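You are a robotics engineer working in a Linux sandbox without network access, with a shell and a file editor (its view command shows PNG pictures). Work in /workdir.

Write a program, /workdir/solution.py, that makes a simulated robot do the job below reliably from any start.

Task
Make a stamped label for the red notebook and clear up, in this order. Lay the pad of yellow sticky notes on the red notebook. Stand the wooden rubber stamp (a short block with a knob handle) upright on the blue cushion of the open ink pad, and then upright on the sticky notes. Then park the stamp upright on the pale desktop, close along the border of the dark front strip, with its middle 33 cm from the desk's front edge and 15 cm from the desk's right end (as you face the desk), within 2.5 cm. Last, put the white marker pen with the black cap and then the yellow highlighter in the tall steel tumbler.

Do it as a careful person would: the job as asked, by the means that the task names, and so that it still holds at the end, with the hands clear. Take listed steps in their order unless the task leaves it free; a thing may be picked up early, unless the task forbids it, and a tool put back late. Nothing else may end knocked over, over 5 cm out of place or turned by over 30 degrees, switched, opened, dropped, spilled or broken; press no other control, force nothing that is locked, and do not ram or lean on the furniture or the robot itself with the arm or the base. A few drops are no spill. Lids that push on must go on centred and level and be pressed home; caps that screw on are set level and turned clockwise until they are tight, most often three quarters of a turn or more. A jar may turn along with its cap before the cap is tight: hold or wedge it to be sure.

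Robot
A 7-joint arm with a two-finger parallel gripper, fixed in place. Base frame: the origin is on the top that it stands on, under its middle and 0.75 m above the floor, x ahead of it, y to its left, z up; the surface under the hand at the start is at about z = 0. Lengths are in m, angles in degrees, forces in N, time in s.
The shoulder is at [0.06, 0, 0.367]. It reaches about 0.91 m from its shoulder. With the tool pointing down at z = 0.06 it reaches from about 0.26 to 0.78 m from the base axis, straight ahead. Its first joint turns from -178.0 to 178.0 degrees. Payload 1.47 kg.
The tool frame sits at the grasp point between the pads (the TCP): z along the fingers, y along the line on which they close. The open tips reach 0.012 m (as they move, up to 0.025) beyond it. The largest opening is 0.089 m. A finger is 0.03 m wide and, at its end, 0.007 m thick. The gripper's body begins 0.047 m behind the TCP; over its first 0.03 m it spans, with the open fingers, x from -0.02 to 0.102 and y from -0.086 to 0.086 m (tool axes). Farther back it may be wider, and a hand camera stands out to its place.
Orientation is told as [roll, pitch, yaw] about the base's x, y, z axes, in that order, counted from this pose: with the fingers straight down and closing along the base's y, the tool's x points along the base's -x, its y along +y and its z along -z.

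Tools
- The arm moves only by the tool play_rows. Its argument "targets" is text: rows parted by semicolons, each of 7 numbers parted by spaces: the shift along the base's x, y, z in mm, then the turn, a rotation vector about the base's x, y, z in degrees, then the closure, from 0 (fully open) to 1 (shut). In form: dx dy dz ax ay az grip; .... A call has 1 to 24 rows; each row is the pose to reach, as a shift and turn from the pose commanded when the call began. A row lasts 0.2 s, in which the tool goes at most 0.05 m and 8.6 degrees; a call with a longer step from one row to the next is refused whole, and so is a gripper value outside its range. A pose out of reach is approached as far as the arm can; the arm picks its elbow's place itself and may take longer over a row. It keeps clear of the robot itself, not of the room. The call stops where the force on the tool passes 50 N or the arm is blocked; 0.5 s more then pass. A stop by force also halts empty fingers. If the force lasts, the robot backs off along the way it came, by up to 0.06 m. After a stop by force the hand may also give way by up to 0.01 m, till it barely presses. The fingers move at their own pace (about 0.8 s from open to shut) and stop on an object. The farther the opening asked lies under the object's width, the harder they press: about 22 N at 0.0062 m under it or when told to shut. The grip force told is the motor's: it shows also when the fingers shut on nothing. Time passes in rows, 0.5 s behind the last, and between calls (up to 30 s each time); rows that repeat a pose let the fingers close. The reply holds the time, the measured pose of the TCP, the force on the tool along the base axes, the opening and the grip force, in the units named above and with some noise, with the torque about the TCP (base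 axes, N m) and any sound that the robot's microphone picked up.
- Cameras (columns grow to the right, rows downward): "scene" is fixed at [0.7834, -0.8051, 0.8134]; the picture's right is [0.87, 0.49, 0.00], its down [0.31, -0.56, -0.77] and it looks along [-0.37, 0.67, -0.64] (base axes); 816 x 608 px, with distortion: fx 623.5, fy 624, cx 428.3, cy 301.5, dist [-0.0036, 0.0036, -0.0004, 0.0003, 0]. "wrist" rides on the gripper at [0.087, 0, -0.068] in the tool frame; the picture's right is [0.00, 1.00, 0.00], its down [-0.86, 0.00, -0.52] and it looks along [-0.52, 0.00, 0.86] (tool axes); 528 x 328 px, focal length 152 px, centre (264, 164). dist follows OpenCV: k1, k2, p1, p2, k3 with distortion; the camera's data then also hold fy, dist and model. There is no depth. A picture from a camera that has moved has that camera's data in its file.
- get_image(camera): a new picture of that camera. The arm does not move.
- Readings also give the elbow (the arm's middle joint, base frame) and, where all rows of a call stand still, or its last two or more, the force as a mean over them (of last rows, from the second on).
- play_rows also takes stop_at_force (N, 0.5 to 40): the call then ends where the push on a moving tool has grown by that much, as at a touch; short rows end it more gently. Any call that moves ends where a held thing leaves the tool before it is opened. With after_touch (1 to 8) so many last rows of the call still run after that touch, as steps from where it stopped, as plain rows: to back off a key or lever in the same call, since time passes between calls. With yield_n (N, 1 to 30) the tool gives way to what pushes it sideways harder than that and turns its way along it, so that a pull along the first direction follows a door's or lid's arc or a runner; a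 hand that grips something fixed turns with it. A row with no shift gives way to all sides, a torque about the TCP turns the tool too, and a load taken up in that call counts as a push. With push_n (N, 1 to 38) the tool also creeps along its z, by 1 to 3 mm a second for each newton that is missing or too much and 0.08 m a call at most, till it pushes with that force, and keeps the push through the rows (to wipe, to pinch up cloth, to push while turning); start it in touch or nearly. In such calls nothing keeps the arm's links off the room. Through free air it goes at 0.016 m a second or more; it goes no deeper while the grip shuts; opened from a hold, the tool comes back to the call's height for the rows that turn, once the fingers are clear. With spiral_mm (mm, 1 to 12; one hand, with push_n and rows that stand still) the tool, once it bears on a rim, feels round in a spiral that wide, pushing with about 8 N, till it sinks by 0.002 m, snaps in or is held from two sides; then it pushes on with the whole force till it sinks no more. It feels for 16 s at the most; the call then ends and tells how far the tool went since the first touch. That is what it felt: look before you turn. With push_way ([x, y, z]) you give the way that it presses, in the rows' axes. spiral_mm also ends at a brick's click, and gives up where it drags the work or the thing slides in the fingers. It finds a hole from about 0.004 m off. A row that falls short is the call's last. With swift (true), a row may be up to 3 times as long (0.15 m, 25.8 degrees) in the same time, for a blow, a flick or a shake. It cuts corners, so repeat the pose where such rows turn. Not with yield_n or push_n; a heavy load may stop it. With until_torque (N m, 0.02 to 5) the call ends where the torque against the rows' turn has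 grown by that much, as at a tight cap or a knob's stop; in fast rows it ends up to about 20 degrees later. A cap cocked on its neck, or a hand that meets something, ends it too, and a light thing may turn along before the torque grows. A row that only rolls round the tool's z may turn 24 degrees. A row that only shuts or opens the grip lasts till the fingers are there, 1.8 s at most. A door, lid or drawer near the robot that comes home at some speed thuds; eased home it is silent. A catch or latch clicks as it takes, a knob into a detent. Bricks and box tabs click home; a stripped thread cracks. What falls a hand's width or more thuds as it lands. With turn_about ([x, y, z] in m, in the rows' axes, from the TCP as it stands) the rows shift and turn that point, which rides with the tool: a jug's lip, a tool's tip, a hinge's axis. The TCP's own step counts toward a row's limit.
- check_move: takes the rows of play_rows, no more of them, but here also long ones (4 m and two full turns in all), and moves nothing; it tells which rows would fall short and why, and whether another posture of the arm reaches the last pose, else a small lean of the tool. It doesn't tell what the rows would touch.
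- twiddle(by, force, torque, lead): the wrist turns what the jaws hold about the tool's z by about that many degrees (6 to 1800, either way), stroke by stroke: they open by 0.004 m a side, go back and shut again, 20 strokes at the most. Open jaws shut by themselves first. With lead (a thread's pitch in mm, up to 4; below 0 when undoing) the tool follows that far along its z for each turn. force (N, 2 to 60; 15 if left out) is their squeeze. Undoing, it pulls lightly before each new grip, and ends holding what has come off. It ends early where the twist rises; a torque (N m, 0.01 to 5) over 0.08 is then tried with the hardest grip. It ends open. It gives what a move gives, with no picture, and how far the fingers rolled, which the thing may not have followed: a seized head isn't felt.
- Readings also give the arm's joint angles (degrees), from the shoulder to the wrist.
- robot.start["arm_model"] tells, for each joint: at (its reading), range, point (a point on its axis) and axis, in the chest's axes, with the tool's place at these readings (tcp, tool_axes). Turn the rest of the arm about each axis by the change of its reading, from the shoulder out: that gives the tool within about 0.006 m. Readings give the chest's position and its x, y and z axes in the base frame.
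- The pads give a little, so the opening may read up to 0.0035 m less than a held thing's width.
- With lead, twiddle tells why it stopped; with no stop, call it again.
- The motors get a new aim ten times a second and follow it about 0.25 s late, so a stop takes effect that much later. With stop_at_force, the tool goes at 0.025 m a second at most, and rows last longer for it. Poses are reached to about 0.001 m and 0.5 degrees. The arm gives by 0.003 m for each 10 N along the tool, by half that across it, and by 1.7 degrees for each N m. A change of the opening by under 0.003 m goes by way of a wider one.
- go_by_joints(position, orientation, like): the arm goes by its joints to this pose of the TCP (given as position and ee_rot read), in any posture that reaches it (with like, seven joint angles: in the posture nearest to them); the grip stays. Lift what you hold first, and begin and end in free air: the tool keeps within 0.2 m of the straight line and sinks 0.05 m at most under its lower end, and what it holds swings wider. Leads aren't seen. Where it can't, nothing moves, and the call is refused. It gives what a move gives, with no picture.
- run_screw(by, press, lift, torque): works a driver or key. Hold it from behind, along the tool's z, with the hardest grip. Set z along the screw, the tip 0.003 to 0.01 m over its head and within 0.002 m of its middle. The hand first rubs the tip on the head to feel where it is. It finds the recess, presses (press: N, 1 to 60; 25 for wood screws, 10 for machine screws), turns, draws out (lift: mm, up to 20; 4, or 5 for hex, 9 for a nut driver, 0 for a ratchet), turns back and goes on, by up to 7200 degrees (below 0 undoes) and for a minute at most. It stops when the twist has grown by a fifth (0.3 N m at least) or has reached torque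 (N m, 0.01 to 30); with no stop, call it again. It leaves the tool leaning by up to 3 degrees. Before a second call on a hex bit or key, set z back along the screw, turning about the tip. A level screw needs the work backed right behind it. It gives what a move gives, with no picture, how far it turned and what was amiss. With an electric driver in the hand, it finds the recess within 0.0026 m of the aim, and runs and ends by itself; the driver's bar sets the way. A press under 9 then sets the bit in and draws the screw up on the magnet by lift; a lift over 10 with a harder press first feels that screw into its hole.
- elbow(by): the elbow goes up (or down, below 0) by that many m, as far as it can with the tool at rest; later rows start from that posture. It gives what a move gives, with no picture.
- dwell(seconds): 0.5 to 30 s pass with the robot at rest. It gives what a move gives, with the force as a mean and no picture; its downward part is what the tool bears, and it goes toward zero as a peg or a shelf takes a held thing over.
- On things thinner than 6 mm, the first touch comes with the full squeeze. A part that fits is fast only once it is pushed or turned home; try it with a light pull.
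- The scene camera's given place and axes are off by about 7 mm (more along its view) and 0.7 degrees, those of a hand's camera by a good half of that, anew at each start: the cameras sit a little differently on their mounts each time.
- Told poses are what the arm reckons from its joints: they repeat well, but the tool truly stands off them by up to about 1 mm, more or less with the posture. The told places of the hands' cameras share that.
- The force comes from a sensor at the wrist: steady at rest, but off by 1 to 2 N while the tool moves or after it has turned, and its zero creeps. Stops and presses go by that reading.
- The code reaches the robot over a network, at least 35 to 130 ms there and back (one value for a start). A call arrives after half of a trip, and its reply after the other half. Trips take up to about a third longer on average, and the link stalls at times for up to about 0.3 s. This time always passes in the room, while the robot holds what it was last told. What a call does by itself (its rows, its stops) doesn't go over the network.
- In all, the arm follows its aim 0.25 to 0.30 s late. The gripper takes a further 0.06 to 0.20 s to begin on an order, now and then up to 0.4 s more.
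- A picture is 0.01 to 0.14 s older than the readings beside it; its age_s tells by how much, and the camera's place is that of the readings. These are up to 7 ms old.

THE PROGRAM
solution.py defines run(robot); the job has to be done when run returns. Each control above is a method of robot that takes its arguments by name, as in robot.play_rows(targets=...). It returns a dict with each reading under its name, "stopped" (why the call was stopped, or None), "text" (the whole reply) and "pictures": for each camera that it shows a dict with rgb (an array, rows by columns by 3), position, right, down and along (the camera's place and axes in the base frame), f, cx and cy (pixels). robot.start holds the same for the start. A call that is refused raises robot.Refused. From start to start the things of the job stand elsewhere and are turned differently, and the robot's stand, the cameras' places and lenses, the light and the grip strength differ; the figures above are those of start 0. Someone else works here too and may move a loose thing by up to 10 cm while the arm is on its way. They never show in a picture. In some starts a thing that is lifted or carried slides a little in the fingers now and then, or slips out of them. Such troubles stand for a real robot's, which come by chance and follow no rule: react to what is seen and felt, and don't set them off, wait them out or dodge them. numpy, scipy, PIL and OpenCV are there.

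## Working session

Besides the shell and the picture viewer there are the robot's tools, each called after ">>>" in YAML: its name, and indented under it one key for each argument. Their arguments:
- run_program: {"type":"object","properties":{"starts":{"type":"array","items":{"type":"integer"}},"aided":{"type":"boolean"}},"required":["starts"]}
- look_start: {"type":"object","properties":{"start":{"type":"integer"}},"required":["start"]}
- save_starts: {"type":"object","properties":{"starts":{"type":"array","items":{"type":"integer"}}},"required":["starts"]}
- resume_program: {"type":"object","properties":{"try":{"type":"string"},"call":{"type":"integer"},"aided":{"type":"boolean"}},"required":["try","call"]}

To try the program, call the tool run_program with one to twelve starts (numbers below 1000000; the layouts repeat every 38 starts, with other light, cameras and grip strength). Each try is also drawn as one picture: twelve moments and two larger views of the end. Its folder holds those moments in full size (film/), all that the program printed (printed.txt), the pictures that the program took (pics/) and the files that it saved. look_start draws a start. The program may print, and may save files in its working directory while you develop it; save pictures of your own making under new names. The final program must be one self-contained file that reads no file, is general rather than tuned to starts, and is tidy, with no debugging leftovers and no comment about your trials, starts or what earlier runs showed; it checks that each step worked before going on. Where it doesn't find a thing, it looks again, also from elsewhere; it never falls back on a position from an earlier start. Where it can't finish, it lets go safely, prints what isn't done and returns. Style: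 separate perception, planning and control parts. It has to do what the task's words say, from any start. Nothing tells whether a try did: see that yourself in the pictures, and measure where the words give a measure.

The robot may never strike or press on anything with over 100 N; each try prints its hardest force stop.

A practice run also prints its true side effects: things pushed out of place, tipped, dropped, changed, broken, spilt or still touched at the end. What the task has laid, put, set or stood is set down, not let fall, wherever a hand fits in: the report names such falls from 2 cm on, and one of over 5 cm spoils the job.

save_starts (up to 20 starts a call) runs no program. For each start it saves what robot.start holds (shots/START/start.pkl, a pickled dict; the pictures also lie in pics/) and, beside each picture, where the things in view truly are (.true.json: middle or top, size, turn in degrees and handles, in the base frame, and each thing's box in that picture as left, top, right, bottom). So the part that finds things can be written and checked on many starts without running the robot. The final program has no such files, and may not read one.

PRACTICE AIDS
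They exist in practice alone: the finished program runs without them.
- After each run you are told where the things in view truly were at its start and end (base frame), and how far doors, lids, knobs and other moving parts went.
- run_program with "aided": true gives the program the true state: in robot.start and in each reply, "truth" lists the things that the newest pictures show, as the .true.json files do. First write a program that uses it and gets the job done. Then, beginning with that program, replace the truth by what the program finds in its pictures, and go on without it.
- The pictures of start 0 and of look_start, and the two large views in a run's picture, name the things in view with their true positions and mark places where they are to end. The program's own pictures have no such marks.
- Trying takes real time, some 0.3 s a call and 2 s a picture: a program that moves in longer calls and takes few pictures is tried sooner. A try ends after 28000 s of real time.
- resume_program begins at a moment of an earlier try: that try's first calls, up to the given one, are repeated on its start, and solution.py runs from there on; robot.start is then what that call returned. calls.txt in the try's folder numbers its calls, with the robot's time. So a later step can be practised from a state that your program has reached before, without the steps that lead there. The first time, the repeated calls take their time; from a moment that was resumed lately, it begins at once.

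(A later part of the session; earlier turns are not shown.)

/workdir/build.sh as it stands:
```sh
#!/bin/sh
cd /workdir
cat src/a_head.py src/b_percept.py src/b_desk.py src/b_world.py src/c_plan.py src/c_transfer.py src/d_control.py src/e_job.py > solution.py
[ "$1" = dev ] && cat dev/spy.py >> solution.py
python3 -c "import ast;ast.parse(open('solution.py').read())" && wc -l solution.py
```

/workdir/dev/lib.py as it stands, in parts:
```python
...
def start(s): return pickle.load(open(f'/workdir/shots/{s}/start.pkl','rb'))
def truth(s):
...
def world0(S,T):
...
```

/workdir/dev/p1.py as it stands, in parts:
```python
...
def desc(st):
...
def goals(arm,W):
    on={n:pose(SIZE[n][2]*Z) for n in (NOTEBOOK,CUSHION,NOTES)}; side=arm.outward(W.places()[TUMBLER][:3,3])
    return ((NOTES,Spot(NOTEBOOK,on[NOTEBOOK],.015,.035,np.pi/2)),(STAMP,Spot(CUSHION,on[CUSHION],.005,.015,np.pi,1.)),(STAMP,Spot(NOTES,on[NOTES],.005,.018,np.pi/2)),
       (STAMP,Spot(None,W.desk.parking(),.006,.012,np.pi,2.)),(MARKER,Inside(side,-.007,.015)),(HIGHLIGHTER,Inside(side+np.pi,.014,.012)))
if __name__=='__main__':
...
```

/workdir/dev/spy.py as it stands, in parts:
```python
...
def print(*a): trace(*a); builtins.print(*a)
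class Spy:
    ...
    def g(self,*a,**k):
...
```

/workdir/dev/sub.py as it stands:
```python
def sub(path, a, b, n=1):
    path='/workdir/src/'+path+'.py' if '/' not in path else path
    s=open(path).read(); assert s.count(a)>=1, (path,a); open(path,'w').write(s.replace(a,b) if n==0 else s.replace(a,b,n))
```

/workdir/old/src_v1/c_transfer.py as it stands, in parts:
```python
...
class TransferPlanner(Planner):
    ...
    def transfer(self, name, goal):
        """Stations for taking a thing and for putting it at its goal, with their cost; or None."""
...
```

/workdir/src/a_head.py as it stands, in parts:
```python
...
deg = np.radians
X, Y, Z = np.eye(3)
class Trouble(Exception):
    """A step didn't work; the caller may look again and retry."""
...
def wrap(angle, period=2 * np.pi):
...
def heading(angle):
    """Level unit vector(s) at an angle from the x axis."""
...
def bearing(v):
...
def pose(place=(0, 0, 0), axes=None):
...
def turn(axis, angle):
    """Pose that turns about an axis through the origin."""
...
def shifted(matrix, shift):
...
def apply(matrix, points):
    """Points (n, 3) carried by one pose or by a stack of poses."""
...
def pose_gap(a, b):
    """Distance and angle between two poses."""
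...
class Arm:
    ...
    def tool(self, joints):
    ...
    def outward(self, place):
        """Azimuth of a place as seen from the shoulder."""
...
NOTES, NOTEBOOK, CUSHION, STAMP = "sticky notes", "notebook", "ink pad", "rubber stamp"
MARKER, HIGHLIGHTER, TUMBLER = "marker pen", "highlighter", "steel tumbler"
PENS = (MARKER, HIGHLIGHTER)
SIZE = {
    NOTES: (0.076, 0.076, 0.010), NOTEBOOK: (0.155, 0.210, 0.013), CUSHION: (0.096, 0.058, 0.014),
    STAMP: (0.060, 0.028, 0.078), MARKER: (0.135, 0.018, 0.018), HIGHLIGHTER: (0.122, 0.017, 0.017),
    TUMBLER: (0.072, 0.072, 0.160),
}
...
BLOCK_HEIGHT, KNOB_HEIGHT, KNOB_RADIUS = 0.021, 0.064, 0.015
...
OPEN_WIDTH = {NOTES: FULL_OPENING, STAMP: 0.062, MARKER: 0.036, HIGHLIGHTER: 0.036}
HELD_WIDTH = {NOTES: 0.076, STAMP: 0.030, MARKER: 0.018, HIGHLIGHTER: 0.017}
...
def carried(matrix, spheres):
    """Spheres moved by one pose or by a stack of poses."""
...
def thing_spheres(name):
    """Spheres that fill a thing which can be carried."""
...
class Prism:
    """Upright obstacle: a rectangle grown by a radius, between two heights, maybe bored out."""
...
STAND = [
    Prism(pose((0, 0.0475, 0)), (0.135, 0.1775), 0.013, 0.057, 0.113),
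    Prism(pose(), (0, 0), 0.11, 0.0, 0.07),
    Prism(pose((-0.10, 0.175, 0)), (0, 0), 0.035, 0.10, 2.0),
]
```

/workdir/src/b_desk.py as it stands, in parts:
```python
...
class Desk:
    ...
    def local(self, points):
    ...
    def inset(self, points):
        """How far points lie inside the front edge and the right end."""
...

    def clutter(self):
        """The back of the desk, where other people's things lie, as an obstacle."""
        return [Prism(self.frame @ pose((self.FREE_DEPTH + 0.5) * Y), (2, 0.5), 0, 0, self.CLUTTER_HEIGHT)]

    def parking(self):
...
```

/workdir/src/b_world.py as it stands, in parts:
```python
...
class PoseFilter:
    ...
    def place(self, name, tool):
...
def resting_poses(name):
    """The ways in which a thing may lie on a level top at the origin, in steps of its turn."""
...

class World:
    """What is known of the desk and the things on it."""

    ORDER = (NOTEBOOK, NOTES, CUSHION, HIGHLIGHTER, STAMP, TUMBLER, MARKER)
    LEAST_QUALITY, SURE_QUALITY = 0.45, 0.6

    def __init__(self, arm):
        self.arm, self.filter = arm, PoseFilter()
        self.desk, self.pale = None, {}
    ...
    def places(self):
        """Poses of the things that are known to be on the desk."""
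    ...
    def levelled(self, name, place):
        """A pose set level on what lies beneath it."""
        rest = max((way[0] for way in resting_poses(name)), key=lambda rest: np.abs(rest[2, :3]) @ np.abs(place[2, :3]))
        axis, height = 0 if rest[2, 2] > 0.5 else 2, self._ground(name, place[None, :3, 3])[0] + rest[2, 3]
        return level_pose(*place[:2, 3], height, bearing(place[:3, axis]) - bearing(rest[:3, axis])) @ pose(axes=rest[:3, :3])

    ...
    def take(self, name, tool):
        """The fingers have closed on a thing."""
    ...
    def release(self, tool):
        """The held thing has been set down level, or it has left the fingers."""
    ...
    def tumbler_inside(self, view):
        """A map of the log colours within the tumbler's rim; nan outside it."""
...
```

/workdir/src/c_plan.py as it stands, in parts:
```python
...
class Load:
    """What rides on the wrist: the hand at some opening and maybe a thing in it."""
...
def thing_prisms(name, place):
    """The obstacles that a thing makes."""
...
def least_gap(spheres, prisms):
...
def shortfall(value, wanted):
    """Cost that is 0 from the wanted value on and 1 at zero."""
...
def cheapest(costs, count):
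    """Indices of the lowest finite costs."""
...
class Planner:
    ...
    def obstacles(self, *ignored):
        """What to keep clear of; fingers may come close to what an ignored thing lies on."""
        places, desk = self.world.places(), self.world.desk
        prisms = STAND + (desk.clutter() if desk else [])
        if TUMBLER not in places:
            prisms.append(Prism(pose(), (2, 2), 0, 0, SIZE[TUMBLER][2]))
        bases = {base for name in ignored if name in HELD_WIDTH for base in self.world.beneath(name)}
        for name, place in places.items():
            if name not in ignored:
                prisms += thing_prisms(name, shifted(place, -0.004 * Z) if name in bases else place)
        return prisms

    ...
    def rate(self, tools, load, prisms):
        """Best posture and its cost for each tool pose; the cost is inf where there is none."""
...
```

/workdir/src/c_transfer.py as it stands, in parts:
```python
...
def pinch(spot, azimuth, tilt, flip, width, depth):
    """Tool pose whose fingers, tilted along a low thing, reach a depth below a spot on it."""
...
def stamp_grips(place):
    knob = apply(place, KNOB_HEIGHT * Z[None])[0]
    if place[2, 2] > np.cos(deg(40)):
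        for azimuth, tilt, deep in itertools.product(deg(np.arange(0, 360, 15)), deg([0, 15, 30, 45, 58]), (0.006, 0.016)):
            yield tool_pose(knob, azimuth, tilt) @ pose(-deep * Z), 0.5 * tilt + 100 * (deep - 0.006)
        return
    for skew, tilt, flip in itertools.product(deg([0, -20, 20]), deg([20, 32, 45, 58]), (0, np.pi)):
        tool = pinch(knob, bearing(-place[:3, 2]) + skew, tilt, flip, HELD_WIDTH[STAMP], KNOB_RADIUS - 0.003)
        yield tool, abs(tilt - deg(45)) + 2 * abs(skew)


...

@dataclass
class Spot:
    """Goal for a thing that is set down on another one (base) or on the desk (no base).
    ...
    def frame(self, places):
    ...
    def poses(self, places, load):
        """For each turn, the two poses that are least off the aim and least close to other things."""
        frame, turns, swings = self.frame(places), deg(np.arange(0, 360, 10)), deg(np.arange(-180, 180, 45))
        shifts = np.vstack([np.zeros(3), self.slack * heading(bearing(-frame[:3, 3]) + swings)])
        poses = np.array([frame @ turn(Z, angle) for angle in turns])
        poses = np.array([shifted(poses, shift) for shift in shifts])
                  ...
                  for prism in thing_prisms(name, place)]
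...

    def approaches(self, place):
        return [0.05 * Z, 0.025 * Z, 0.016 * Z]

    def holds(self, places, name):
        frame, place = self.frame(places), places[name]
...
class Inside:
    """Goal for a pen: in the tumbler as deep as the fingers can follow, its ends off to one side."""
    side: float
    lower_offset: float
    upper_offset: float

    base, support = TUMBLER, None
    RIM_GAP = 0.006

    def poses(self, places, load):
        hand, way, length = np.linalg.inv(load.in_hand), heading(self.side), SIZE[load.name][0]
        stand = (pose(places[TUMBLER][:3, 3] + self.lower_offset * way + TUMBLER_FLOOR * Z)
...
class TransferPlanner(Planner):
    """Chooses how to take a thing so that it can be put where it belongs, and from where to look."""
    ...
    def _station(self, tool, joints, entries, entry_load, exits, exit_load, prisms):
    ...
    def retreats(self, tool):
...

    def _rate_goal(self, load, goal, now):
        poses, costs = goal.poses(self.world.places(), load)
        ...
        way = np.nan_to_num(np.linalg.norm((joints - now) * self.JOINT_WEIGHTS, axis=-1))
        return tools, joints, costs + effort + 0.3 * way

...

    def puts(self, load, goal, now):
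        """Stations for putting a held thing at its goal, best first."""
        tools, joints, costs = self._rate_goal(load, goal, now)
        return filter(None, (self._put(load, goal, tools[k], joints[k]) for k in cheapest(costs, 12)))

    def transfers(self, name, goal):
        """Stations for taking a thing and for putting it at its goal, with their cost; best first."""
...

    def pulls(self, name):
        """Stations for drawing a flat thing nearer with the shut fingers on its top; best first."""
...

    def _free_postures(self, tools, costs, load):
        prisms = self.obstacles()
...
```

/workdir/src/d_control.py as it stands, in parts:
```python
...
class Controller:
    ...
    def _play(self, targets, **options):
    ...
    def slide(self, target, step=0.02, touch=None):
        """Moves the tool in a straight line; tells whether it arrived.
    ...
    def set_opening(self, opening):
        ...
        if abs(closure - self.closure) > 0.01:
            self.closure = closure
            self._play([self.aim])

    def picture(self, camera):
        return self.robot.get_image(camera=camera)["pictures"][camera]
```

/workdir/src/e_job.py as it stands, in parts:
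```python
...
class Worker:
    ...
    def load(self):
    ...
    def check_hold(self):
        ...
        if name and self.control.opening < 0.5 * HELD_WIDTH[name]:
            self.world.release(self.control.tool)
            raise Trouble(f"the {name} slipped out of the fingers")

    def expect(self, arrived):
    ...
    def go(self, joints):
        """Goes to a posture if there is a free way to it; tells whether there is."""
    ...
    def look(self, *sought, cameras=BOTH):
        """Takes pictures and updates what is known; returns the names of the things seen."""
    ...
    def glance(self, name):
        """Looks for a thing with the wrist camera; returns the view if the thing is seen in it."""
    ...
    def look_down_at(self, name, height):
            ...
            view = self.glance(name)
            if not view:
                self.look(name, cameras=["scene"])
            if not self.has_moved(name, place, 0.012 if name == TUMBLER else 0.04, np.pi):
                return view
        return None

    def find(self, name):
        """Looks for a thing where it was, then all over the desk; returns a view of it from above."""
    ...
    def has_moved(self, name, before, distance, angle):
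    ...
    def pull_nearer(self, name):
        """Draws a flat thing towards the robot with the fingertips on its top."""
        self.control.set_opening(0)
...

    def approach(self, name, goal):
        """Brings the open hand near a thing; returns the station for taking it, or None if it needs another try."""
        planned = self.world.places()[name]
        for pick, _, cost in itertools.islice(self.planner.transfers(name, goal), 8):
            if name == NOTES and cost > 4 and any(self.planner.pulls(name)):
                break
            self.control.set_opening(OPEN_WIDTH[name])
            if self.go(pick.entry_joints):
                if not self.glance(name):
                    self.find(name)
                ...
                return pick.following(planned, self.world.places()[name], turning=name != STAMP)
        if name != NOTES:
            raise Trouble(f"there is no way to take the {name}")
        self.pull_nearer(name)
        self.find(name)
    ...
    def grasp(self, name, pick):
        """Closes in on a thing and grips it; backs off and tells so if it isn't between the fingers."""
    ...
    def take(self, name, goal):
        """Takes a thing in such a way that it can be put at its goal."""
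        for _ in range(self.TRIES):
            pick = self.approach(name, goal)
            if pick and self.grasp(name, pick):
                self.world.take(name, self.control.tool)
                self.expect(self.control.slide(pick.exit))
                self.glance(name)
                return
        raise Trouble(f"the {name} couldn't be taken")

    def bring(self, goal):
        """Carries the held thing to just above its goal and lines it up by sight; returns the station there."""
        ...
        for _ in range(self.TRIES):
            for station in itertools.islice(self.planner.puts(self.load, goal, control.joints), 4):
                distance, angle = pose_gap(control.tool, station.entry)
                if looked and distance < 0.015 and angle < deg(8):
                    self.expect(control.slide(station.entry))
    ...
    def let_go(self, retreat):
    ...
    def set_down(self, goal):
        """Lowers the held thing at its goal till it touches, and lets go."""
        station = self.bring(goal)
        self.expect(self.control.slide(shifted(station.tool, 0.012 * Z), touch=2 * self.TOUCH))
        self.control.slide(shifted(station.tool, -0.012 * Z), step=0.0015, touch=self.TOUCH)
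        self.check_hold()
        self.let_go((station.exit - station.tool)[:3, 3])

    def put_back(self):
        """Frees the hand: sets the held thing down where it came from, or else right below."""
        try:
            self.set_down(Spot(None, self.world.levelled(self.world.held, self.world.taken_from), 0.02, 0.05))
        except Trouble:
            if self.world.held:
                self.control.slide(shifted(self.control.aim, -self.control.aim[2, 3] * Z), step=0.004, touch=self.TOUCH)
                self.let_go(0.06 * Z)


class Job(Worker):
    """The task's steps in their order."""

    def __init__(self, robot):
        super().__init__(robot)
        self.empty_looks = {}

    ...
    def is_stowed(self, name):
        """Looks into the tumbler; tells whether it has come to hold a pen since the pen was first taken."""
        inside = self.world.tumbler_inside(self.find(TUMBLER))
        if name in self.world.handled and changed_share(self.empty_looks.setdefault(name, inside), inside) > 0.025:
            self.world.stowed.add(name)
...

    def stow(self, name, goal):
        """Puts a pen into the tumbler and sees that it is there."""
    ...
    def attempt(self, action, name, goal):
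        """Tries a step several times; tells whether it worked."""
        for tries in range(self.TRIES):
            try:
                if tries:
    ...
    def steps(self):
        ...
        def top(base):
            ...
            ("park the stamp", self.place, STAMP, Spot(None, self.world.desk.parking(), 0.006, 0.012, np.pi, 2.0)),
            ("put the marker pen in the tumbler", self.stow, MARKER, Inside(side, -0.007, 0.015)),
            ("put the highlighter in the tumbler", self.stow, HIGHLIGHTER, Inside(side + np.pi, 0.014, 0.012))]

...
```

```bash
cd /workdir/dev && export OMP_NUM_THREADS=1 OPENBLAS_NUM_THREADS=1 && python3 - <<'E'
from sub import sub
sub('b_desk','''    def clutter(self):
        """The back of the desk, where other people's things lie, as an obstacle."""
        return [Prism(self.frame @ pose((self.FREE_DEPTH + 0.5) * Y), (2, 0.5), 0, 0, self.CLUTTER_HEIGHT)]
''','''    def clutter(self, free_points):
        """The back of the desk, where other people's things lie, as an obstacle; it begins well behind some points."""
        depth = max([self.FREE_DEPTH] + [self.local(point)[1] + 0.06 for point in free_points])
        return Prism(self.frame @ pose((depth + 0.5) * Y), (2, 0.5), 0, 0, self.CLUTTER_HEIGHT)
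''')
sub('c_plan','''        prisms = STAND + (desk.clutter() if desk else [])
''','''        loose = [place[:3, 3] for name, place in places.items() if name in HELD_WIDTH]
        prisms = STAND + ([desk.clutter(loose)] if desk else [])
''')
sub('c_transfer','''deg([20, 32, 45, 58]), (0, np.pi)):''','''deg([-40, -20, 0, 20, 32, 45, 58]), (0, np.pi)):''')
sub('c_transfer','''    side: float
    lower_offset: float
    upper_offset: float
''','''    length: float
    side: float
    lower_offset: float
    upper_offset: float
''')
sub('c_transfer','hand, way, length = np.linalg.inv(load.in_hand), heading(self.side), SIZE[load.name][0]','hand, way, length = np.linalg.inv(load.in_hand), heading(self.side), self.length')
sub('c_transfer','''    def approaches(self, place):
        rise = SIZE[TUMBLER][2] + SIZE[MARKER][0] / 2 - place[2, 3]
        return [(rise + gap) * Z - 0.6 * self.lower_offset * heading(self.side) for gap in (0.03, 0.015)]
''','''    def depth(self, place):
        """How far the pen's lower end is below the rim."""
        return SIZE[TUMBLER][2] + self.length / 2 - place[2, 3]

    def approaches(self, place):
        return [(self.depth(place) + gap) * Z - self.lower_offset * heading(self.side) for gap in (0.03, 0.015)]
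''')
sub('c_transfer','''    def _rate_goal(self, load, goal, now):''','''    def _rate_goal(self, load, goal, now, inertia=0.3):''')
sub('c_transfer','costs + effort + 0.3 * way','costs + effort + inertia * way')
sub('c_transfer','''    def puts(self, load, goal, now):
        """Stations for putting a held thing at its goal, best first."""
        tools, joints, costs = self._rate_goal(load, goal, now)
''','''    def puts(self, load, goal, now, inertia):
        """Stations for putting a held thing at its goal, best first; inertia is the cost of moving on from a posture."""
        tools, joints, costs = self._rate_goal(load, goal, now, inertia)
''')
sub('c_transfer','''    def pulls(self, name):''','''    def asides(self, name, place):
        """Goals on a free part of the desk, for gripping a thing anew; a fallen stamp may be just turned round."""
        spots = np.vstack([self.arm.shoulder * (1, 1, 0) + reach * heading(deg(np.arange(0, 360, 5)))
                           for reach in np.arange(0.3, 0.6, 0.03)])
        room = np.minimum(least_gap(np.pad(spots, ((0, 0), (0, 1)))[:, None] + (0, 0, 0.06, 0.06), self.obstacles(name)) + 0.06,
                          self.world.desk.inset(spots))
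        spot = spots[np.argmax(np.minimum(room, 0.13) - 0.1 * np.linalg.norm(spots - place[:3, 3], axis=1))]
        goals = [Spot(None, pose(spot) @ resting_poses(name)[0][0], 0.02, 0.05, alignment=0)]
        if name == STAMP and place[2, 2] < 0.5:
            rest = resting_way(name, place)
            knob_inwards = turn(Z, self.arm.outward(spot) - bearing(-rest[:3, 2]))
            goals.append(Spot(None, pose(spot) @ knob_inwards @ rest, 0.02, 0.05, 2 * np.pi, 2.0))
        return goals

    def pulls(self, name):''')
sub('c_transfer','poses = np.array([frame @ turn(Z, angle) for angle in turns])','poses = np.array([pose(frame[:3, 3]) @ turn(Z, angle) @ pose(axes=frame[:3, :3]) for angle in turns])')
sub('b_world','''class World:''','''def resting_way(name, place):
    """The resting pose that a thing would settle into from a pose, apart from its turn."""
    return max((way[0] for way in resting_poses(name)), key=lambda rest: np.abs(rest[2, :3]) @ np.abs(place[2, :3]))


class World:''')
sub('b_world','''        rest = max((way[0] for way in resting_poses(name)), key=lambda rest: np.abs(rest[2, :3]) @ np.abs(place[2, :3]))
''','''        rest = resting_way(name, place)
''')
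sub('d_control','''            self.closure = closure
            self._play([self.aim])
''','''            self.closure = closure
            self._play([self.aim])
            if self.readings["stopped"]:
                self._play([self.aim])
''')
sub('e_job','''            self.world.release(self.control.tool)
            raise Trouble(f"the {name} slipped''','''            self.world.release(self.control.tool)
            self.control.set_opening(OPEN_WIDTH[name])
            raise Trouble(f"the {name} slipped''')
sub('e_job','''            if not view:
                self.look(name, cameras=["scene"])
''','''            if not view:
                self.look(name, cameras=["scene"])
            elif name == STAMP and self.has_moved(name, place, 0.012, deg(40)):
                self.look(name)
''')
sub('e_job','''    def approach(self, name, goal):
        """Brings the open hand near a thing; returns the station for taking it, or None if it needs another try."""
        planned = self.world.places()[name]
        for pick, _, cost in itertools.islice(self.planner.transfers(name, goal), 8):
            if name == NOTES and cost > 4 and any(self.planner.pulls(name)):
                break
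            self.control.set_opening(OPEN_WIDTH[name])
            if self.go(pick.entry_joints):
''','''    def picks(self, name, goal, shunned):
        """Stations for taking a thing, with their costs: first those that suit its goal, then those for a new grip."""
        def is_new(transfer):
            return all(shift > 0.006 or angle > deg(8) for shift, angle in (pose_gap(transfer[0].tool, tool) for tool in shunned))

        asides = [] if name == NOTES else self.planner.asides(name, self.world.places()[name])
        for target in [goal] + asides:
            for pick, _, cost in itertools.islice(filter(is_new, self.planner.transfers(name, target)), 8):
                yield pick, cost

    def approach(self, name, goal, shunned):
        """Brings the open hand near a thing; returns the station for taking it, or None if it needs another try."""
        planned = self.world.places()[name]
        for pick, cost in self.picks(name, goal, shunned):
            if name == NOTES and cost > 4 and any(self.planner.pulls(name)):
                break
            self.control.set_opening(pick.opening)
            if self.go(pick.entry_joints):
''')
sub('e_job','''                control.set_opening(OPEN_WIDTH[name])
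        self.expect(control.slide(pick.entry))''','''                control.set_opening(pick.opening)
        self.expect(control.slide(pick.entry))''')
sub('e_job','''        for _ in range(self.TRIES):
            pick = self.approach(name, goal)
            if pick and self.grasp(name, pick):
                self.world.take(name, self.control.tool)
                self.expect(self.control.slide(pick.exit))
                self.glance(name)
                return
''','''        failed = []
        for _ in range(self.TRIES):
            pick = self.approach(name, goal, failed)
            if pick and self.grasp(name, pick):
                self.world.take(name, self.control.tool)
                self.expect(self.control.slide(pick.exit))
                self.glance(name)
                return
            failed += [pick.tool] if pick else []
''')
sub('e_job','self.planner.puts(self.load, goal, control.joints), 4):','self.planner.puts(self.load, goal, control.joints, 4.0 if looked else 0.3), 4):')
sub('e_job','if looked and distance < 0.015 and angle < deg(8):','if looked and distance < 0.02 and angle < deg(12):')
sub('e_job','''        """Frees the hand: sets the held thing down where it came from, or else right below."""
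        try:
            self.set_down(Spot(None, self.world.levelled(self.world.held, self.world.taken_from), 0.02, 0.05))
        except Trouble:
            if self.world.held:
                self.control.slide(shifted(self.control.aim, -self.control.aim[2, 3] * Z), step=0.004, touch=self.TOUCH)
                self.let_go(0.06 * Z)
''','''        """Frees the hand: sets the held thing down on a free part of the desk, or else right below."""
        for goal in self.planner.asides(self.world.held, self.world.taken_from):
            try:
                return self.set_down(goal)
            except Trouble:
                if not self.world.held:
                    return
        self.control.slide(shifted(self.control.aim, -self.control.aim[2, 3] * Z), step=0.004, touch=self.TOUCH)
        self.let_go(0.06 * Z)
''')
sub('e_job','''        inside = self.world.tumbler_inside(self.find(TUMBLER))
''','''        self.control.set_opening(OPEN_WIDTH[name])
        inside = self.world.tumbler_inside(self.find(TUMBLER))
''')
sub('e_job','inside) > 0.025:','inside) > 0.04:')
sub('e_job','''        station = self.bring(goal)
        self.control.slide(station.tool, step=0.004, touch=self.TOUCH)
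        self.check_hold()
        if self.control.tool[2, 3] > station.tool[2, 3] + 0.025:
            goal.side += deg(120)
            self.expect(self.control.slide(station.entry))
            raise Trouble(f"the {name} met something on its way into the tumbler")
        self.let_go((station.exit - station.tool)[:3, 3])
        if not self.is_stowed(name):
            raise Trouble(f"the {name} isn't in the tumbler")
''','''        if not any(self.insert(goal) for _ in range(4)):
            raise Trouble(f"the {name} meets something on its way into the tumbler")
        if not self.is_stowed(name):
            raise Trouble(f"the {name} isn't in the tumbler")
''')
sub('e_job','''    def stow(self, name, goal):''','''    def insert(self, goal):
        """Lowers the held pen into the tumbler and lets go; if it is held up, lifts it out again to try another side."""
        control, station = self.control, self.bring(goal)
        at_rim = shifted(station.tool, (goal.depth(station.tool @ self.world.in_hand) - 0.01) * Z)
        if control.slide(at_rim, step=0.004, touch=self.TOUCH):
            control.slide(station.tool, step=0.004, touch=self.TOUCH)
        self.check_hold()
        if control.tool[2, 3] > station.tool[2, 3] + 0.025:
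            goal.side += deg(110)
            self.expect(control.slide(station.entry))
            return False
        self.let_go((station.exit - station.tool)[:3, 3])
        return True

    def stow(self, name, goal):''')
sub('e_job','''        for tries in range(self.TRIES):
            try:''','''        for tries in range(self.ATTEMPTS):
            try:''')
sub('e_job','''    """The task's steps in their order."""

''','''    """The task's steps in their order."""

    ATTEMPTS = 10

''')
sub('e_job','Inside(side, -0.007, 0.015)','Inside(SIZE[MARKER][0], side, -0.007, 0.015)')
sub('e_job','Inside(side + np.pi, 0.014, 0.012)','Inside(SIZE[HIGHLIGHTER][0], side + deg(130), 0.018, 0.017)')
sub('/workdir/dev/p1.py','Inside(side,-.007,.015)','Inside(.135,side,-.007,.015)')
sub('/workdir/dev/p1.py','Inside(side+np.pi,.014,.012)','Inside(.122,side+deg(130),.018,.017)')
E
cat > v6.py <<'E'
from p1 import *
rng=np.random.default_rng(int(sys.argv[1])); res=[]
while len(res)<int(sys.argv[2]):
    s=rng.integers(38); S=start(s); T=truth(s); arm,W=world0(S,T); P=TransferPlanner(arm,W); p=W.filter.poses
    if s in (9,14): continue
    G=goals(arm,W); k=1+rng.integers(3); name,g=G[k]
    for n,gg in G[:k]: p[n]=gg.frame(W.places())
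    a,b=p[STAMP][:3,3],g.frame(W.places())[:3,3]; c=(a+rng.uniform()*(b-a)+rng.normal(0,.03,3))*(1,1,0)
    pl=pose(c)@resting_poses(STAMP)[1][rng.integers(36)]; W.handled.add(STAMP)
    sp=carried(pl,thing_spheres(name)); p[name]=pl
    if least_gap(sp,[q for n,v in W.places().items() if n!=STAMP for q in thing_prisms(n,v)])<.002 or W.desk.inset(sp[:,:3]).min()<0: continue
    q=deg(S['joint angles']); t0=time.time(); r=None
    for j,gg in enumerate([g]+P.asides(name,pl)):
        r=next(P.transfers(name,gg),None)
        if r: break
    res.append(j if r else None)
    if not r or j==2: print(s,k,c[:2],'reach %.2f'%np.linalg.norm(c[:2]-(.06,0)),'foot dir rel %.0f'%np.degrees(wrap(bearing(-pl[:3,2])-arm.outward(c))),res[-1],r and desc(r[0])+desc(r[1]),'%.0fs'%(time.time()-t0),flush=True)
print({k:res.count(k) for k in (0,1,2,None)})
E
(python3 v6.py 1 60 > o1.txt &  python3 v6.py 3 60 > o2.txt; wait); cat o1.txt o2.txt
```

```text
5 2 [0.791 0.004] reach 0.73 foot dir rel -90 None None 0s
4 1 [ 0.772 -0.186] reach 0.74 foot dir rel -125 None None 0s
5 3 [ 0.795 -0.102] reach 0.74 foot dir rel -142 None None 0s
19 3 [ 0.914 -0.086] reach 0.86 foot dir rel 146 None None 0s
16 3 [ 0.775 -0.097] reach 0.72 foot dir rel 168 None None 0s
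16 1 [ 0.826 -0.126] reach 0.78 foot dir rel -151 None None 0s
19 3 [ 0.78  -0.115] reach 0.73 foot dir rel -101 None None 0s
37 1 [ 0.589 -0.132] reach 0.55 foot dir rel -66 None None 0s
29 3 [ 0.773 -0.086] reach 0.72 foot dir rel -163 None None 0s
16 1 [ 0.817 -0.02 ] reach 0.76 foot dir rel -108 None None 0s
10 1 [ 0.798 -0.144] reach 0.75 foot dir rel 101 None None 0s
{0: 49, 1: 0, 2: 0, None: 11}
8 2 [ 0.604 -0.229] reach 0.59 foot dir rel 43 None None 0s
22 1 [ 0.431 -0.383] reach 0.53 foot dir rel 136 None None 0s
5 1 [ 0.832 -0.128] reach 0.78 foot dir rel -121 None None 0s
6 1 [ 0.81  -0.041] reach 0.75 foot dir rel -177 None None 0s
2 1 [ 0.807 -0.172] reach 0.77 foot dir rel 93 None None 0s
10 1 [ 0.777 -0.08 ] reach 0.72 foot dir rel 146 None None 0s
19 1 [0.745 0.061] reach 0.69 foot dir rel 125 None None 0s
{0: 53, 1: 0, 2: 0, None: 7}
```

```bash
cd /workdir/dev && export OMP_NUM_THREADS=1 OPENBLAS_NUM_THREADS=1 && python3 - <<'E'
from sub import sub
s=open('/workdir/src/c_transfer.py').read()
a=s.index('    def asides(self'); b=s.index('    def _free_postures')
s=s[:a]+'''    def _awkwardness(self, name, places):
        """How hard a thing is to get at in some poses: far out, near other things, under the stand or at an edge."""
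        spheres, prisms = carried(places, thing_spheres(name)), self.obstacles(name)
        reach = np.linalg.norm((places[..., :3, 3] - self.arm.shoulder)[..., :2], axis=-1)
        return (8 * np.clip(reach - 0.5, 0, None) + 2 * shortfall(least_gap(spheres, prisms), 0.06)
                + 3 * shortfall(least_gap(spheres, [replace(STAND[0], bottom=0)]), 0.12)
                + 3 * shortfall(self.world.desk.inset(spheres[..., :3]).min(-1), 0.08))

    def asides(self, name, place):
        """Goals on a free part of the desk, for gripping a thing anew; a fallen stamp may be just turned round."""
        rest = resting_poses(name)[0][0]
        spots = np.vstack([self.arm.shoulder * (1, 1, 0) + reach * heading(deg(np.arange(0, 360, 5)))
                           for reach in np.arange(0.3, 0.6, 0.03)])
        turned = np.array([[pose(spot) @ turn(Z, angle) @ rest for spot in spots] for angle in (0, np.pi / 2)])
        spot = spots[np.argmin(self._awkwardness(name, turned).sum(0) + np.linalg.norm(spots - place[:3, 3], axis=1))]
        goals = [Spot(None, pose(spot) @ rest, 0.02, 0.05, alignment=0)]
        if name == STAMP and place[2, 2] < 0.5:
            lying = resting_way(name, place)
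            knob_inwards = turn(Z, self.arm.outward(spot) - bearing(-lying[:3, 2])) @ pose(axes=lying[:3, :3])
            goals.append(Spot(None, pose(spot + (lying[2, 3] + 0.005) * Z) @ knob_inwards, 0.02, 0.05, 2 * np.pi, 2.0))
        return goals

    def pulls(self, name):
        """Stations for drawing a lying thing into easier reach with the shut fingers on its top; best first."""
        place, prisms = self.world.places()[name], self.obstacles(name)
        out = self.arm.outward(place[:3, 3])
        shifts = 0.06 * heading(out + deg(np.arange(0, 360, 20)))
        tracks = np.array([[shifted(place, part * shift) for part in (0, 0.25, 0.5, 1)] for shift in shifts])
        gaps, gains = least_gap(carried(tracks, thing_spheres(name)), prisms), self._awkwardness(name, tracks)
        free = gaps[:, 1:].min(1) > np.minimum(gaps[:, 0], 0.008)
        ways = cheapest(np.where(free & (gains[:, -1] < gains[:, 0] - 0.1), gains[:, -1], np.inf), 5)
        presses = [(pinch(spot, out + swing, tilt, 0, 0.0, 0.0), abs(tilt - deg(30)) + 0.3 * abs(swing))
                   for spot in pressing_spots(name, place, out) for swing in deg([0, -90, 90, 180])
                   for tilt in deg([0, 20, 30, 40, 50, 56, 62])]
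        if not presses:
            return
        tools, costs = map(np.array, zip(*presses))
        joints, effort = self.rate(tools, Load(0.0), prisms)
        for way, k in itertools.product(ways, cheapest(costs + effort, 4)):
            station = self._station(tools[k], joints[k], self.retreats(tools[k]), Load(0.0), [shifts[way]], Load(0.0), prisms)
            if station:
                yield station

'''+s[b:]
s=s.replace('''@dataclass
class Spot:''','''def pressing_spots(name, place, out):
    """Points on a thing's top at which a fingertip can drag it."""
    length, width, height = SIZE[name]
    if name == NOTES:
        return [place[:3, 3] + height * Z - back * heading(out) for back in (0.012, 0.024)]
    if name in PENS:
        return [place[:3, 3] + width / 2 * Z + part * length * place[:3, 0] for part in (-0.42, -0.25, 0.25, 0.42)]
    block = apply(place, BLOCK_HEIGHT / 2 * Z[None])[0]
    return [block + np.abs(place[2, :2]) @ (length / 2, width / 2) * Z] if place[2, 2] < 0.5 else []


@dataclass
class Spot:''')
open('/workdir/src/c_transfer.py','w').write(s)
sub('e_job','''        if name != NOTES:
            raise Trouble(f"there is no way to take the {name}")
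''','')
sub('e_job','''"""Draws a flat thing towards the robot with the fingertips on its top."""''','''"""Draws a thing into easier reach with the fingertips on its top."""''')
sub('/workdir/dev/v6.py','''    res.append(j if r else None)''','''    if not r:
        for it in range(5):
            st=next(P.pulls(name),None)
            if not st: break
            p[name]=pl=shifted(pl,(st.exit-st.tool)[:3,3])
            r=next(itertools.chain(*(P.transfers(name,gg) for gg in [g]+P.asides(name,pl))),None); j='pull%d'%(it+1)
            if r: break
    res.append(j if r else None)''')
sub('/workdir/dev/v6.py','or j==2','or j!=0')
sub('/workdir/dev/v6.py','(0,1,2,None)','set(res)')
E
(python3 v6.py 1 90 > o1.txt &  python3 v6.py 3 90 > o2.txt; wait); cat o1.txt o2.txt; python3 p1.py 18 24 3 33 2>&1
```

```text
5 2 [0.791 0.004] reach 0.73 foot dir rel -90 2 t40ft40f 0s
4 1 [ 0.772 -0.186] reach 0.74 foot dir rel -125 2 t20ft20f 0s
5 3 [ 0.795 -0.102] reach 0.74 foot dir rel -142 2 t20ft20f 1s
19 3 [ 0.914 -0.086] reach 0.86 foot dir rel 146 pull1 t40ft40f 0s
16 3 [ 0.775 -0.097] reach 0.72 foot dir rel 168 2 t20 t20  1s
16 1 [ 0.826 -0.126] reach 0.78 foot dir rel -151 2 t40ft40f 1s
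19 3 [ 0.78  -0.115] reach 0.73 foot dir rel -101 2 t20ft20f 0s
37 1 [ 0.589 -0.132] reach 0.55 foot dir rel -66 2 t20ft20f 0s
29 3 [ 0.773 -0.086] reach 0.72 foot dir rel -163 2 t20ft20f 1s
16 1 [ 0.817 -0.02 ] reach 0.76 foot dir rel -108 2 t40ft40f 0s
10 1 [ 0.798 -0.144] reach 0.75 foot dir rel 101 2 t40ft40f 0s
20 2 [ 0.565 -0.05 ] reach 0.51 foot dir rel -54 2 t20ft20f 1s
19 3 [ 0.884 -0.022] reach 0.82 foot dir rel 172 2 t40ft40f 0s
1 1 [ 0.829 -0.071] reach 0.77 foot dir rel 125 2 t40 t40  0s
5 1 [ 0.814 -0.089] reach 0.76 foot dir rel -93 pull1 t45 t48f 0s
26 1 [ 0.797 -0.083] reach 0.74 foot dir rel -104 2 t40ft40f 0s
24 3 [ 0.779 -0.124] reach 0.73 foot dir rel 150 2 t20ft20f 1s
6 3 [ 0.759 -0.146] reach 0.71 foot dir rel -68 pull1 t45 t48f 0s
5 1 [ 0.765 -0.155] reach 0.72 foot dir rel 112 2 t20ft20f 0s
4 3 [ 0.811 -0.105] reach 0.76 foot dir rel -162 2 t20ft20f 1s
{0: 70, 2: 17, 'pull1': 3}
8 2 [ 0.604 -0.229] reach 0.59 foot dir rel 43 pull1 t45 t45f 1s
22 1 [ 0.431 -0.383] reach 0.53 foot dir rel 136 pull1 t32ft58  1s
5 1 [ 0.832 -0.128] reach 0.78 foot dir rel -121 2 t40ft40f 0s
6 1 [ 0.81  -0.041] reach 0.75 foot dir rel -177 2 t20 t20  1s
2 1 [ 0.807 -0.172] reach 0.77 foot dir rel 93 pull1 t32ft60  0s
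10 1 [ 0.777 -0.08 ] reach 0.72 foot dir rel 146 2 t20ft20f 1s
19 1 [0.745 0.061] reach 0.69 foot dir rel 125 2 t40ft40f 0s
5 1 [ 0.832 -0.056] reach 0.77 foot dir rel -156 2 t20ft20f 1s
29 3 [ 0.796 -0.095] reach 0.74 foot dir rel -113 2 t20ft20f 1s
10 1 [ 0.795 -0.161] reach 0.75 foot dir rel -98 2 t40ft40f 0s
33 3 [ 0.805 -0.079] reach 0.75 foot dir rel 156 2 t20ft20f 1s
{0: 79, 2: 8, 'pull1': 3}
18 --NONE(pull True)-- |t 0 >t 0  0.2 11|t 0 >t 0  0.7 11|t 0 >t 0  0.6 11|t 0 >t84f 4.8 23d62|t30 >t60f 4.0 32d81 5s
24 --NONE(pull True)-- |t 0 >t 0  0.1 11|t 0 >t 0  0.6 11|t15 >t15  0.6 11|t30 >t69f 2.9 22d71|t30 >t60f 4.1 13d81 4s
 3 t34 >t34  4.8 12|t15 >t15  0.3 11|t 0 >t 0  0.6 11|t15 >t15  0.6 11|t30 >t57f 2.9 22d71|t30 >t60f 4.0 12d81 4s
33 t56 >t56  4.5 12|t15 >t15  0.3 11|t15 >t15  0.7 11|t15 >t15  0.5 11|t30 >t57f 2.9 22d71|t38 >t52f 4.8 22d78 4s
```

```bash
cd /workdir/dev && python3 - <<'E'
from sub import sub
sub('e_job','''                    if self.world.held and (tries % 2 == 0 or self.world.held not in self.look()):
                        self.put_back()
''','''                    if self.world.held and (tries % 2 == 0 or not self.can_put(goal)):
                        self.put_back()
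''')
sub('e_job','''    def put_back(self):''','''    def can_put(self, goal):
        """Tells whether the held thing is seen to be held in a way that suits its goal."""
        return self.world.held in self.look() and any(self.planner.puts(self.load, goal, self.control.joints, 0))

    def put_back(self):''')
E
cd .. && ./build.sh dev
```

```text
2191 solution.py
```

>>> run_program:
  starts: [10,19,37,22,35,6]
  aided: true

```text
start 10: the program ran to its end; ended at 151 s after 97 calls; force stops 0; side effects: stamp tipped; picture: runs/015_start10/film.png
truly, at the start (base frame, m): sticky notes middle [0.805, -0.359, 0.005], turned -90.0 degrees; notebook middle [0.476, -0.148, 0.007], turned -74.0 degrees; rubber stamp middle [0.871, -0.23, 0.039], turned 0.0 degrees; ink pad top [0.689, 0.094, 0.014], turned -135.0 degrees; desk right wing top [0.1, 0.02, 0.0], turned 0.0 degrees; marker pen middle [0.205, -0.085, 0.009], turned 173.0 degrees; steel tumbler middle [0.452, 0.098, 0.08], turned 97.0 degrees; highlighter middle [0.428, -0.009, 0.009], turned -3.0 degrees
truly, at the end (base frame, m): sticky notes middle [0.478, -0.152, 0.018], turned -14.0 degrees; notebook middle [0.476, -0.148, 0.007], turned -74.0 degrees; rubber stamp middle [0.739, 0.045, 0.025], turned 48.0 degrees; ink pad top [0.689, 0.093, 0.014], turned -135.0 degrees; desk right wing top [0.1, 0.02, 0.0], turned 0.0 degrees; marker pen middle [0.205, -0.085, 0.009], turned 173.0 degrees; steel tumbler middle [0.452, 0.098, 0.08], turned 97.0 degrees; highlighter middle [0.428, -0.009, 0.009], turned -3.0 degrees
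truly, parts that move: disc write button slides from 0 (shut) to 2 (open) mm: -0 at the start, -0 to -0 on the way, -0 at the end; black disc case lid turns from 0 (shut) to 170 (open) degrees: -0 at the start, -0 to -0 on the way, -0 at the end; right charger spring contact slides from 0 (shut) to 4 (open) mm: -0 at the start, -0 to -0 on the way, -0 at the end; white disc case lid turns from 0 (shut) to 170 (open) degrees: -0 at the start, -0 to -0 on the way, -0 at the end
Trouble: the rubber stamp slipped out of the fingers.
Trouble: the rubber stamp slipped out of the fingers.
Trouble: the rubber stamp is out of reach.
Trouble: the rubber stamp is out of reach.
Trouble: the rubber stamp is out of reach.
Trouble: the rubber stamp is out of reach.
Trouble: the rubber stamp is out of reach.
Trouble: the rubber stamp is out of reach.
Trouble: the rubber stamp is out of reach.
Trouble: the rubber stamp is out of reach.
Not done: stand the stamp on the ink pad.
Not done: stand the stamp on the sticky notes.
Not done: park the stamp.
Not done: put the marker pen in the tumbler.
Not done: put the highlighter in the tumbler.

start 19: the program ran to its end; ended at 902 s after 527 calls; force stops 0; side effects: stamp tipped; picture: runs/015_start19/film.png
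truly, at the start (base frame, m): sticky notes middle [0.791, -0.31, 0.005], turned 10.0 degrees; notebook middle [0.58, -0.285, 0.007], turned -57.0 degrees; rubber stamp middle [0.67, 0.06, 0.039], turned 0.0 degrees; ink pad top [0.81, 0.102, 0.014], turned -95.0 degrees; desk right wing top [0.2, 0.02, 0.0], turned 0.0 degrees; marker pen middle [0.424, 0.113, 0.009], turned -116.0 degrees; steel tumbler middle [0.361, -0.056, 0.08], turned -174.0 degrees; highlighter middle [0.224, -0.008, 0.009], turned 23.0 degrees
truly, at the end (base frame, m): sticky notes middle [0.582, -0.288, 0.018], turned 33.0 degrees; notebook middle [0.58, -0.285, 0.007], turned -57.0 degrees; rubber stamp middle [0.963, -0.023, 0.023], turned -164.0 degrees; ink pad top [0.81, 0.102, 0.014], turned -95.0 degrees; desk right wing top [0.2, 0.02, 0.0], turned 0.0 degrees; marker pen middle [0.424, 0.113, 0.009], turned -116.0 degrees; steel tumbler middle [0.361, -0.056, 0.08], turned -174.0 degrees; highlighter middle [0.224, -0.008, 0.009], turned 23.0 degrees
truly, parts that move: disc write button slides from 0 (shut) to 2 (open) mm: -0 at the start, -0 to -0 on the way, -0 at the end; left charger spring contact slides from 0 (shut) to 4 (open) mm: -0 at the start, -0 to -0 on the way, -0 at the end; right charger spring contact slides from 0 (shut) to 4 (open) mm: -0 at the start, -0 to -0 on the way, -0 at the end; disc writer lid turns from 0 (shut) to 100 (open) degrees: -0 at the start, -0 to -0 on the way, -0 at the end; black disc case lid turns from 0 (shut) to 170 (open) degrees: -0 at the start, -0 to -0 on the way, -0 at the end; white disc case lid turns from 0 (shut) to 170 (open) degrees: -0 at the start, -0 to -0 on the way, -0 at the end
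Trouble: the rubber stamp slipped out of the fingers.
Trouble: the rubber stamp couldn't be taken.
Trouble: the rubber stamp couldn't be taken.
Trouble: the rubber stamp couldn't be taken.
Trouble: the rubber stamp couldn't be taken.
Trouble: the rubber stamp couldn't be taken.
Trouble: the rubber stamp couldn't be taken.
Trouble: the rubber stamp couldn't be taken.
Trouble: the rubber stamp couldn't be taken.
Trouble: the rubber stamp couldn't be taken.
Not done: stand the stamp on the sticky notes.
Not done: park the stamp.
Not done: put the marker pen in the tumbler.
Not done: put the highlighter in the tumbler.

start 37: the program ran to its end; ended at 248 s after 156 calls; force stops 0; side effects: none; picture: runs/015_start37/film.png
truly, at the start (base frame, m): sticky notes middle [0.799, -0.343, 0.005], turned -113.0 degrees; notebook middle [0.372, -0.288, 0.007], turned 139.0 degrees; rubber stamp middle [0.608, -0.193, 0.039], turned 0.0 degrees; ink pad top [0.635, 0.114, 0.014], turned 101.0 degrees; marker pen middle [0.379, -0.068, 0.009], turned 179.0 degrees; steel tumbler middle [0.558, -0.05, 0.08], turned -20.0 degrees; highlighter middle [0.183, -0.019, 0.009], turned -96.0 degrees; rechargeable cell middle [0.388, 0.184, 0.007], turned 5.0 degrees; rechargeable cell middle [0.367, 0.199, 0.007], turned -6.0 degrees; rechargeable cell middle [0.423, 0.21, 0.007], turned -9.0 degrees; right charger spring contact middle [0.318, 0.306, 0.02], slid to -0.0 (shut 0.0, open 0.004); battery charger middle [0.3, 0.289, 0.012], turned 0.0 degrees; left charger spring contact middle [0.282, 0.306, 0.02], slid to -0.0 (shut 0.0, open 0.004); rechargeable cell middle [0.407, 0.3, 0.007], turned 24.0 degrees; disc write button middle [0.144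, 0.2, 0.032], slid to -0.0 (shut 0.0, open 0.002); black disc case lid middle [0.53, 0.26, 0.009], turned to -0.0 degrees (shut 0.0, open 170.0)
truly, at the end (base frame, m): sticky notes middle [0.37, -0.287, 0.018], turned -151.0 degrees; notebook middle [0.372, -0.288, 0.007], turned 139.0 degrees; rubber stamp middle [0.703, -0.062, 0.039], turned 1.0 degrees; ink pad top [0.634, 0.114, 0.014], turned 101.0 degrees; marker pen middle [0.56, -0.056, 0.072], turned 145.0 degrees; steel tumbler middle [0.558, -0.05, 0.08], turned -20.0 degrees; highlighter middle [0.543, -0.035, 0.065], turned 162.0 degrees
truly, parts that move: right charger spring contact slides from 0 (shut) to 4 (open) mm: -0 at the start, -0 to -0 on the way, -0 at the end; left charger spring contact slides from 0 (shut) to 4 (open) mm: -0 at the start, -0 to -0 on the way, -0 at the end; disc write button slides from 0 (shut) to 2 (open) mm: -0 at the start, -0 to -0 on the way, -0 at the end; black disc case lid turns from 0 (shut) to 170 (open) degrees: -0 at the start, -0 to -0 on the way, -0 at the end; white disc case lid turns from 0 (shut) to 170 (open) degrees: -0 at the start, -0 to -0 on the way, -0 at the end; disc writer lid turns from 0 (shut) to 100 (open) degrees: -0 at the start, -0 to -0 on the way, -0 at the end
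   MOVED marker pen [ 0.558 -0.045  0.072] 103.0 -> [ 0.556 -0.057  0.072] 30.0
   MOVED marker pen [ 0.556 -0.057  0.072] 30.0 -> [ 0.56  -0.055  0.072] -132.0

start 22: the program ran to its end; ended at 294 s after 186 calls; force stops 0; side effects: none; picture: runs/015_start22/film.png
truly, at the start (base frame, m): sticky notes middle [0.309, -0.752, 0.005], turned 24.0 degrees; notebook middle [0.156, -0.392, 0.007], turned -13.0 degrees; rubber stamp middle [0.359, -0.288, 0.039], turned -45.0 degrees; ink pad top [0.476, -0.413, 0.014], turned -109.0 degrees; marker pen middle [0.124, -0.081, 0.009], turned 48.0 degrees; steel tumbler middle [0.24, -0.17, 0.08], turned -42.0 degrees; highlighter middle [-0.168, -0.331, 0.009], turned -83.0 degrees
truly, at the end (base frame, m): sticky notes middle [0.159, -0.395, 0.018], turned 87.0 degrees; notebook middle [0.156, -0.392, 0.007], turned -13.0 degrees; rubber stamp middle [0.455, -0.537, 0.039], turned -48.0 degrees; ink pad top [0.476, -0.413, 0.014], turned -109.0 degrees; marker pen middle [0.244, -0.171, 0.072], turned 117.0 degrees; steel tumbler middle [0.24, -0.17, 0.08], turned -42.0 degrees
truly, parts that move: black disc case lid turns from 0 (shut) to 170 (open) degrees: -0 at the start, -0 to -0 on the way, -0 at the end; right charger spring contact slides from 0 (shut) to 4 (open) mm: -0 at the start, -0 to -0 on the way, -0 at the end; white disc case lid turns from 0 (shut) to 170 (open) degrees: -0 at the start, -0 to -0 on the way, -0 at the end; disc write button slides from 0 (shut) to 2 (open) mm: -0 at the start, -0 to -0 on the way, -0 at the end; disc writer lid turns from 0 (shut) to 100 (open) degrees: -0 at the start, -0 to -0 on the way, -0 at the end; copy button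 slides from 0 (shut) to 2 (open) mm: -0 at the start, -0 to -0 on the way, -0 at the end; left charger spring contact slides from 0 (shut) to 4 (open) mm: -0 at the start, -0 to -0 on the way, -0 at the end
Trouble: the marker pen slipped out of the fingers.

start 35: the program ran to its end; ended at 251 s after 160 calls; force stops 0; side effects: none; picture: runs/015_start35/film.png
truly, at the start (base frame, m): sticky notes middle [0.758, -0.342, 0.005], turned -65.0 degrees; notebook middle [0.478, -0.155, 0.007], turned -13.0 degrees; rubber stamp middle [0.499, -0.001, 0.039], turned 0.0 degrees; ink pad top [0.712, 0.038, 0.014], turned -36.0 degrees; marker pen middle [0.22, 0.015, 0.009], turned -118.0 degrees; steel tumbler middle [0.366, 0.116, 0.08], turned 88.0 degrees; highlighter middle [0.245, -0.188, 0.009], turned -107.0 degrees; disc write button middle [0.244, 0.2, 0.032], slid to -0.0 (shut 0.0, open 0.002); rechargeable cell middle [0.467, 0.199, 0.007], turned -6.0 degrees; rechargeable cell middle [0.488, 0.184, 0.007], turned 5.0 degrees; left charger spring contact middle [0.382, 0.306, 0.02], slid to -0.0 (shut 0.0, open 0.004); right charger spring contact middle [0.418, 0.306, 0.02], slid to -0.0 (shut 0.0, open 0.004); battery charger middle [0.4, 0.289, 0.012], turned 0.0 degrees; disc writer lid middle [0.19, 0.293, 0.048], turned to -0.0 degrees (shut 0.0, open 100.0); rechargeable cell middle [0.523, 0.21, 0.007], turned -9.0 degrees; rechargeable cell middle [0.507, 0.3, 0.007], turned 24.0 degrees
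truly, at the end (base frame, m): sticky notes middle [0.481, -0.157, 0.018], turned -113.0 degrees; notebook middle [0.478, -0.155, 0.007], turned -13.0 degrees; rubber stamp middle [0.8, -0.058, 0.039], turned -180.0 degrees; ink pad top [0.712, 0.038, 0.014], turned -36.0 degrees; desk right wing top [0.1, 0.02, 0.0], turned 0.0 degrees; marker pen middle [0.37, 0.117, 0.072], turned -27.0 degrees; steel tumbler middle [0.366, 0.116, 0.08], turned 88.0 degrees
truly, parts that move: disc write button slides from 0 (shut) to 2 (open) mm: -0 at the start, -0 to -0 on the way, -0 at the end; left charger spring contact slides from 0 (shut) to 4 (open) mm: -0 at the start, -0 to -0 on the way, -0 at the end; right charger spring contact slides from 0 (shut) to 4 (open) mm: -0 at the start, -0 to -0 on the way, -0 at the end; disc writer lid turns from 0 (shut) to 100 (open) degrees: -0 at the start, -0 to -0 on the way, -0 at the end; black disc case lid turns from 0 (shut) to 170 (open) degrees: -0 at the start, -0 to -0 on the way, -0 at the end; white disc case lid turns from 0 (shut) to 170 (open) degrees: -0 at the start, -0 to -0 on the way, -0 at the end

start 6: the program ran to its end; ended at 251 s after 166 calls; force stops 0; side effects: none; picture: runs/015_start6/film.png
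truly, at the start (base frame, m): sticky notes middle [0.84, -0.233, 0.005], turned -35.0 degrees; notebook middle [0.642, -0.182, 0.007], turned 174.0 degrees; rubber stamp middle [0.783, -0.077, 0.039], turned 0.0 degrees; ink pad top [0.609, 0.074, 0.014], turned -164.0 degrees; marker pen middle [0.231, -0.015, 0.009], turned 64.0 degrees; steel tumbler middle [0.337, 0.128, 0.08], turned 37.0 degrees; highlighter middle [0.278, -0.16, 0.009], turned 96.0 degrees
truly, at the end (base frame, m): sticky notes middle [0.642, -0.182, 0.018], turned -96.0 degrees; notebook middle [0.642, -0.182, 0.007], turned 174.0 degrees; rubber stamp middle [0.803, -0.058, 0.039], turned 179.0 degrees; ink pad top [0.609, 0.073, 0.014], turned -164.0 degrees; desk right wing top [0.1, 0.02, 0.0], turned 0.0 degrees; marker pen middle [0.344, 0.133, 0.071], turned 33.0 degrees; steel tumbler middle [0.337, 0.128, 0.08], turned 37.0 degrees; highlighter middle [0.316, 0.136, 0.065], turned 131.0 degrees
truly, parts that move: disc write button slides from 0 (shut) to 2 (open) mm: -0 at the start, -0 to -0 on the way, -0 at the end; black disc case lid turns from 0 (shut) to 170 (open) degrees: -0 at the start, -0 to -0 on the way, -0 at the end; right charger spring contact slides from 0 (shut) to 4 (open) mm: -0 at the start, -0 to -0 on the way, -0 at the end; white disc case lid turns from 0 (shut) to 170 (open) degrees: -0 at the start, -0 to -0 on the way, -0 at the end; disc writer lid turns from 0 (shut) to 100 (open) degrees: -0 at the start, -0 to -0 on the way, -0 at the end; left charger spring contact slides from 0 (shut) to 4 (open) mm: -0 at the start, -0 to -0 on the way, -0 at the end
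   MOVED marker pen [0.339 0.136 0.072] 44.0 -> [0.344 0.133 0.071] 33.0
```

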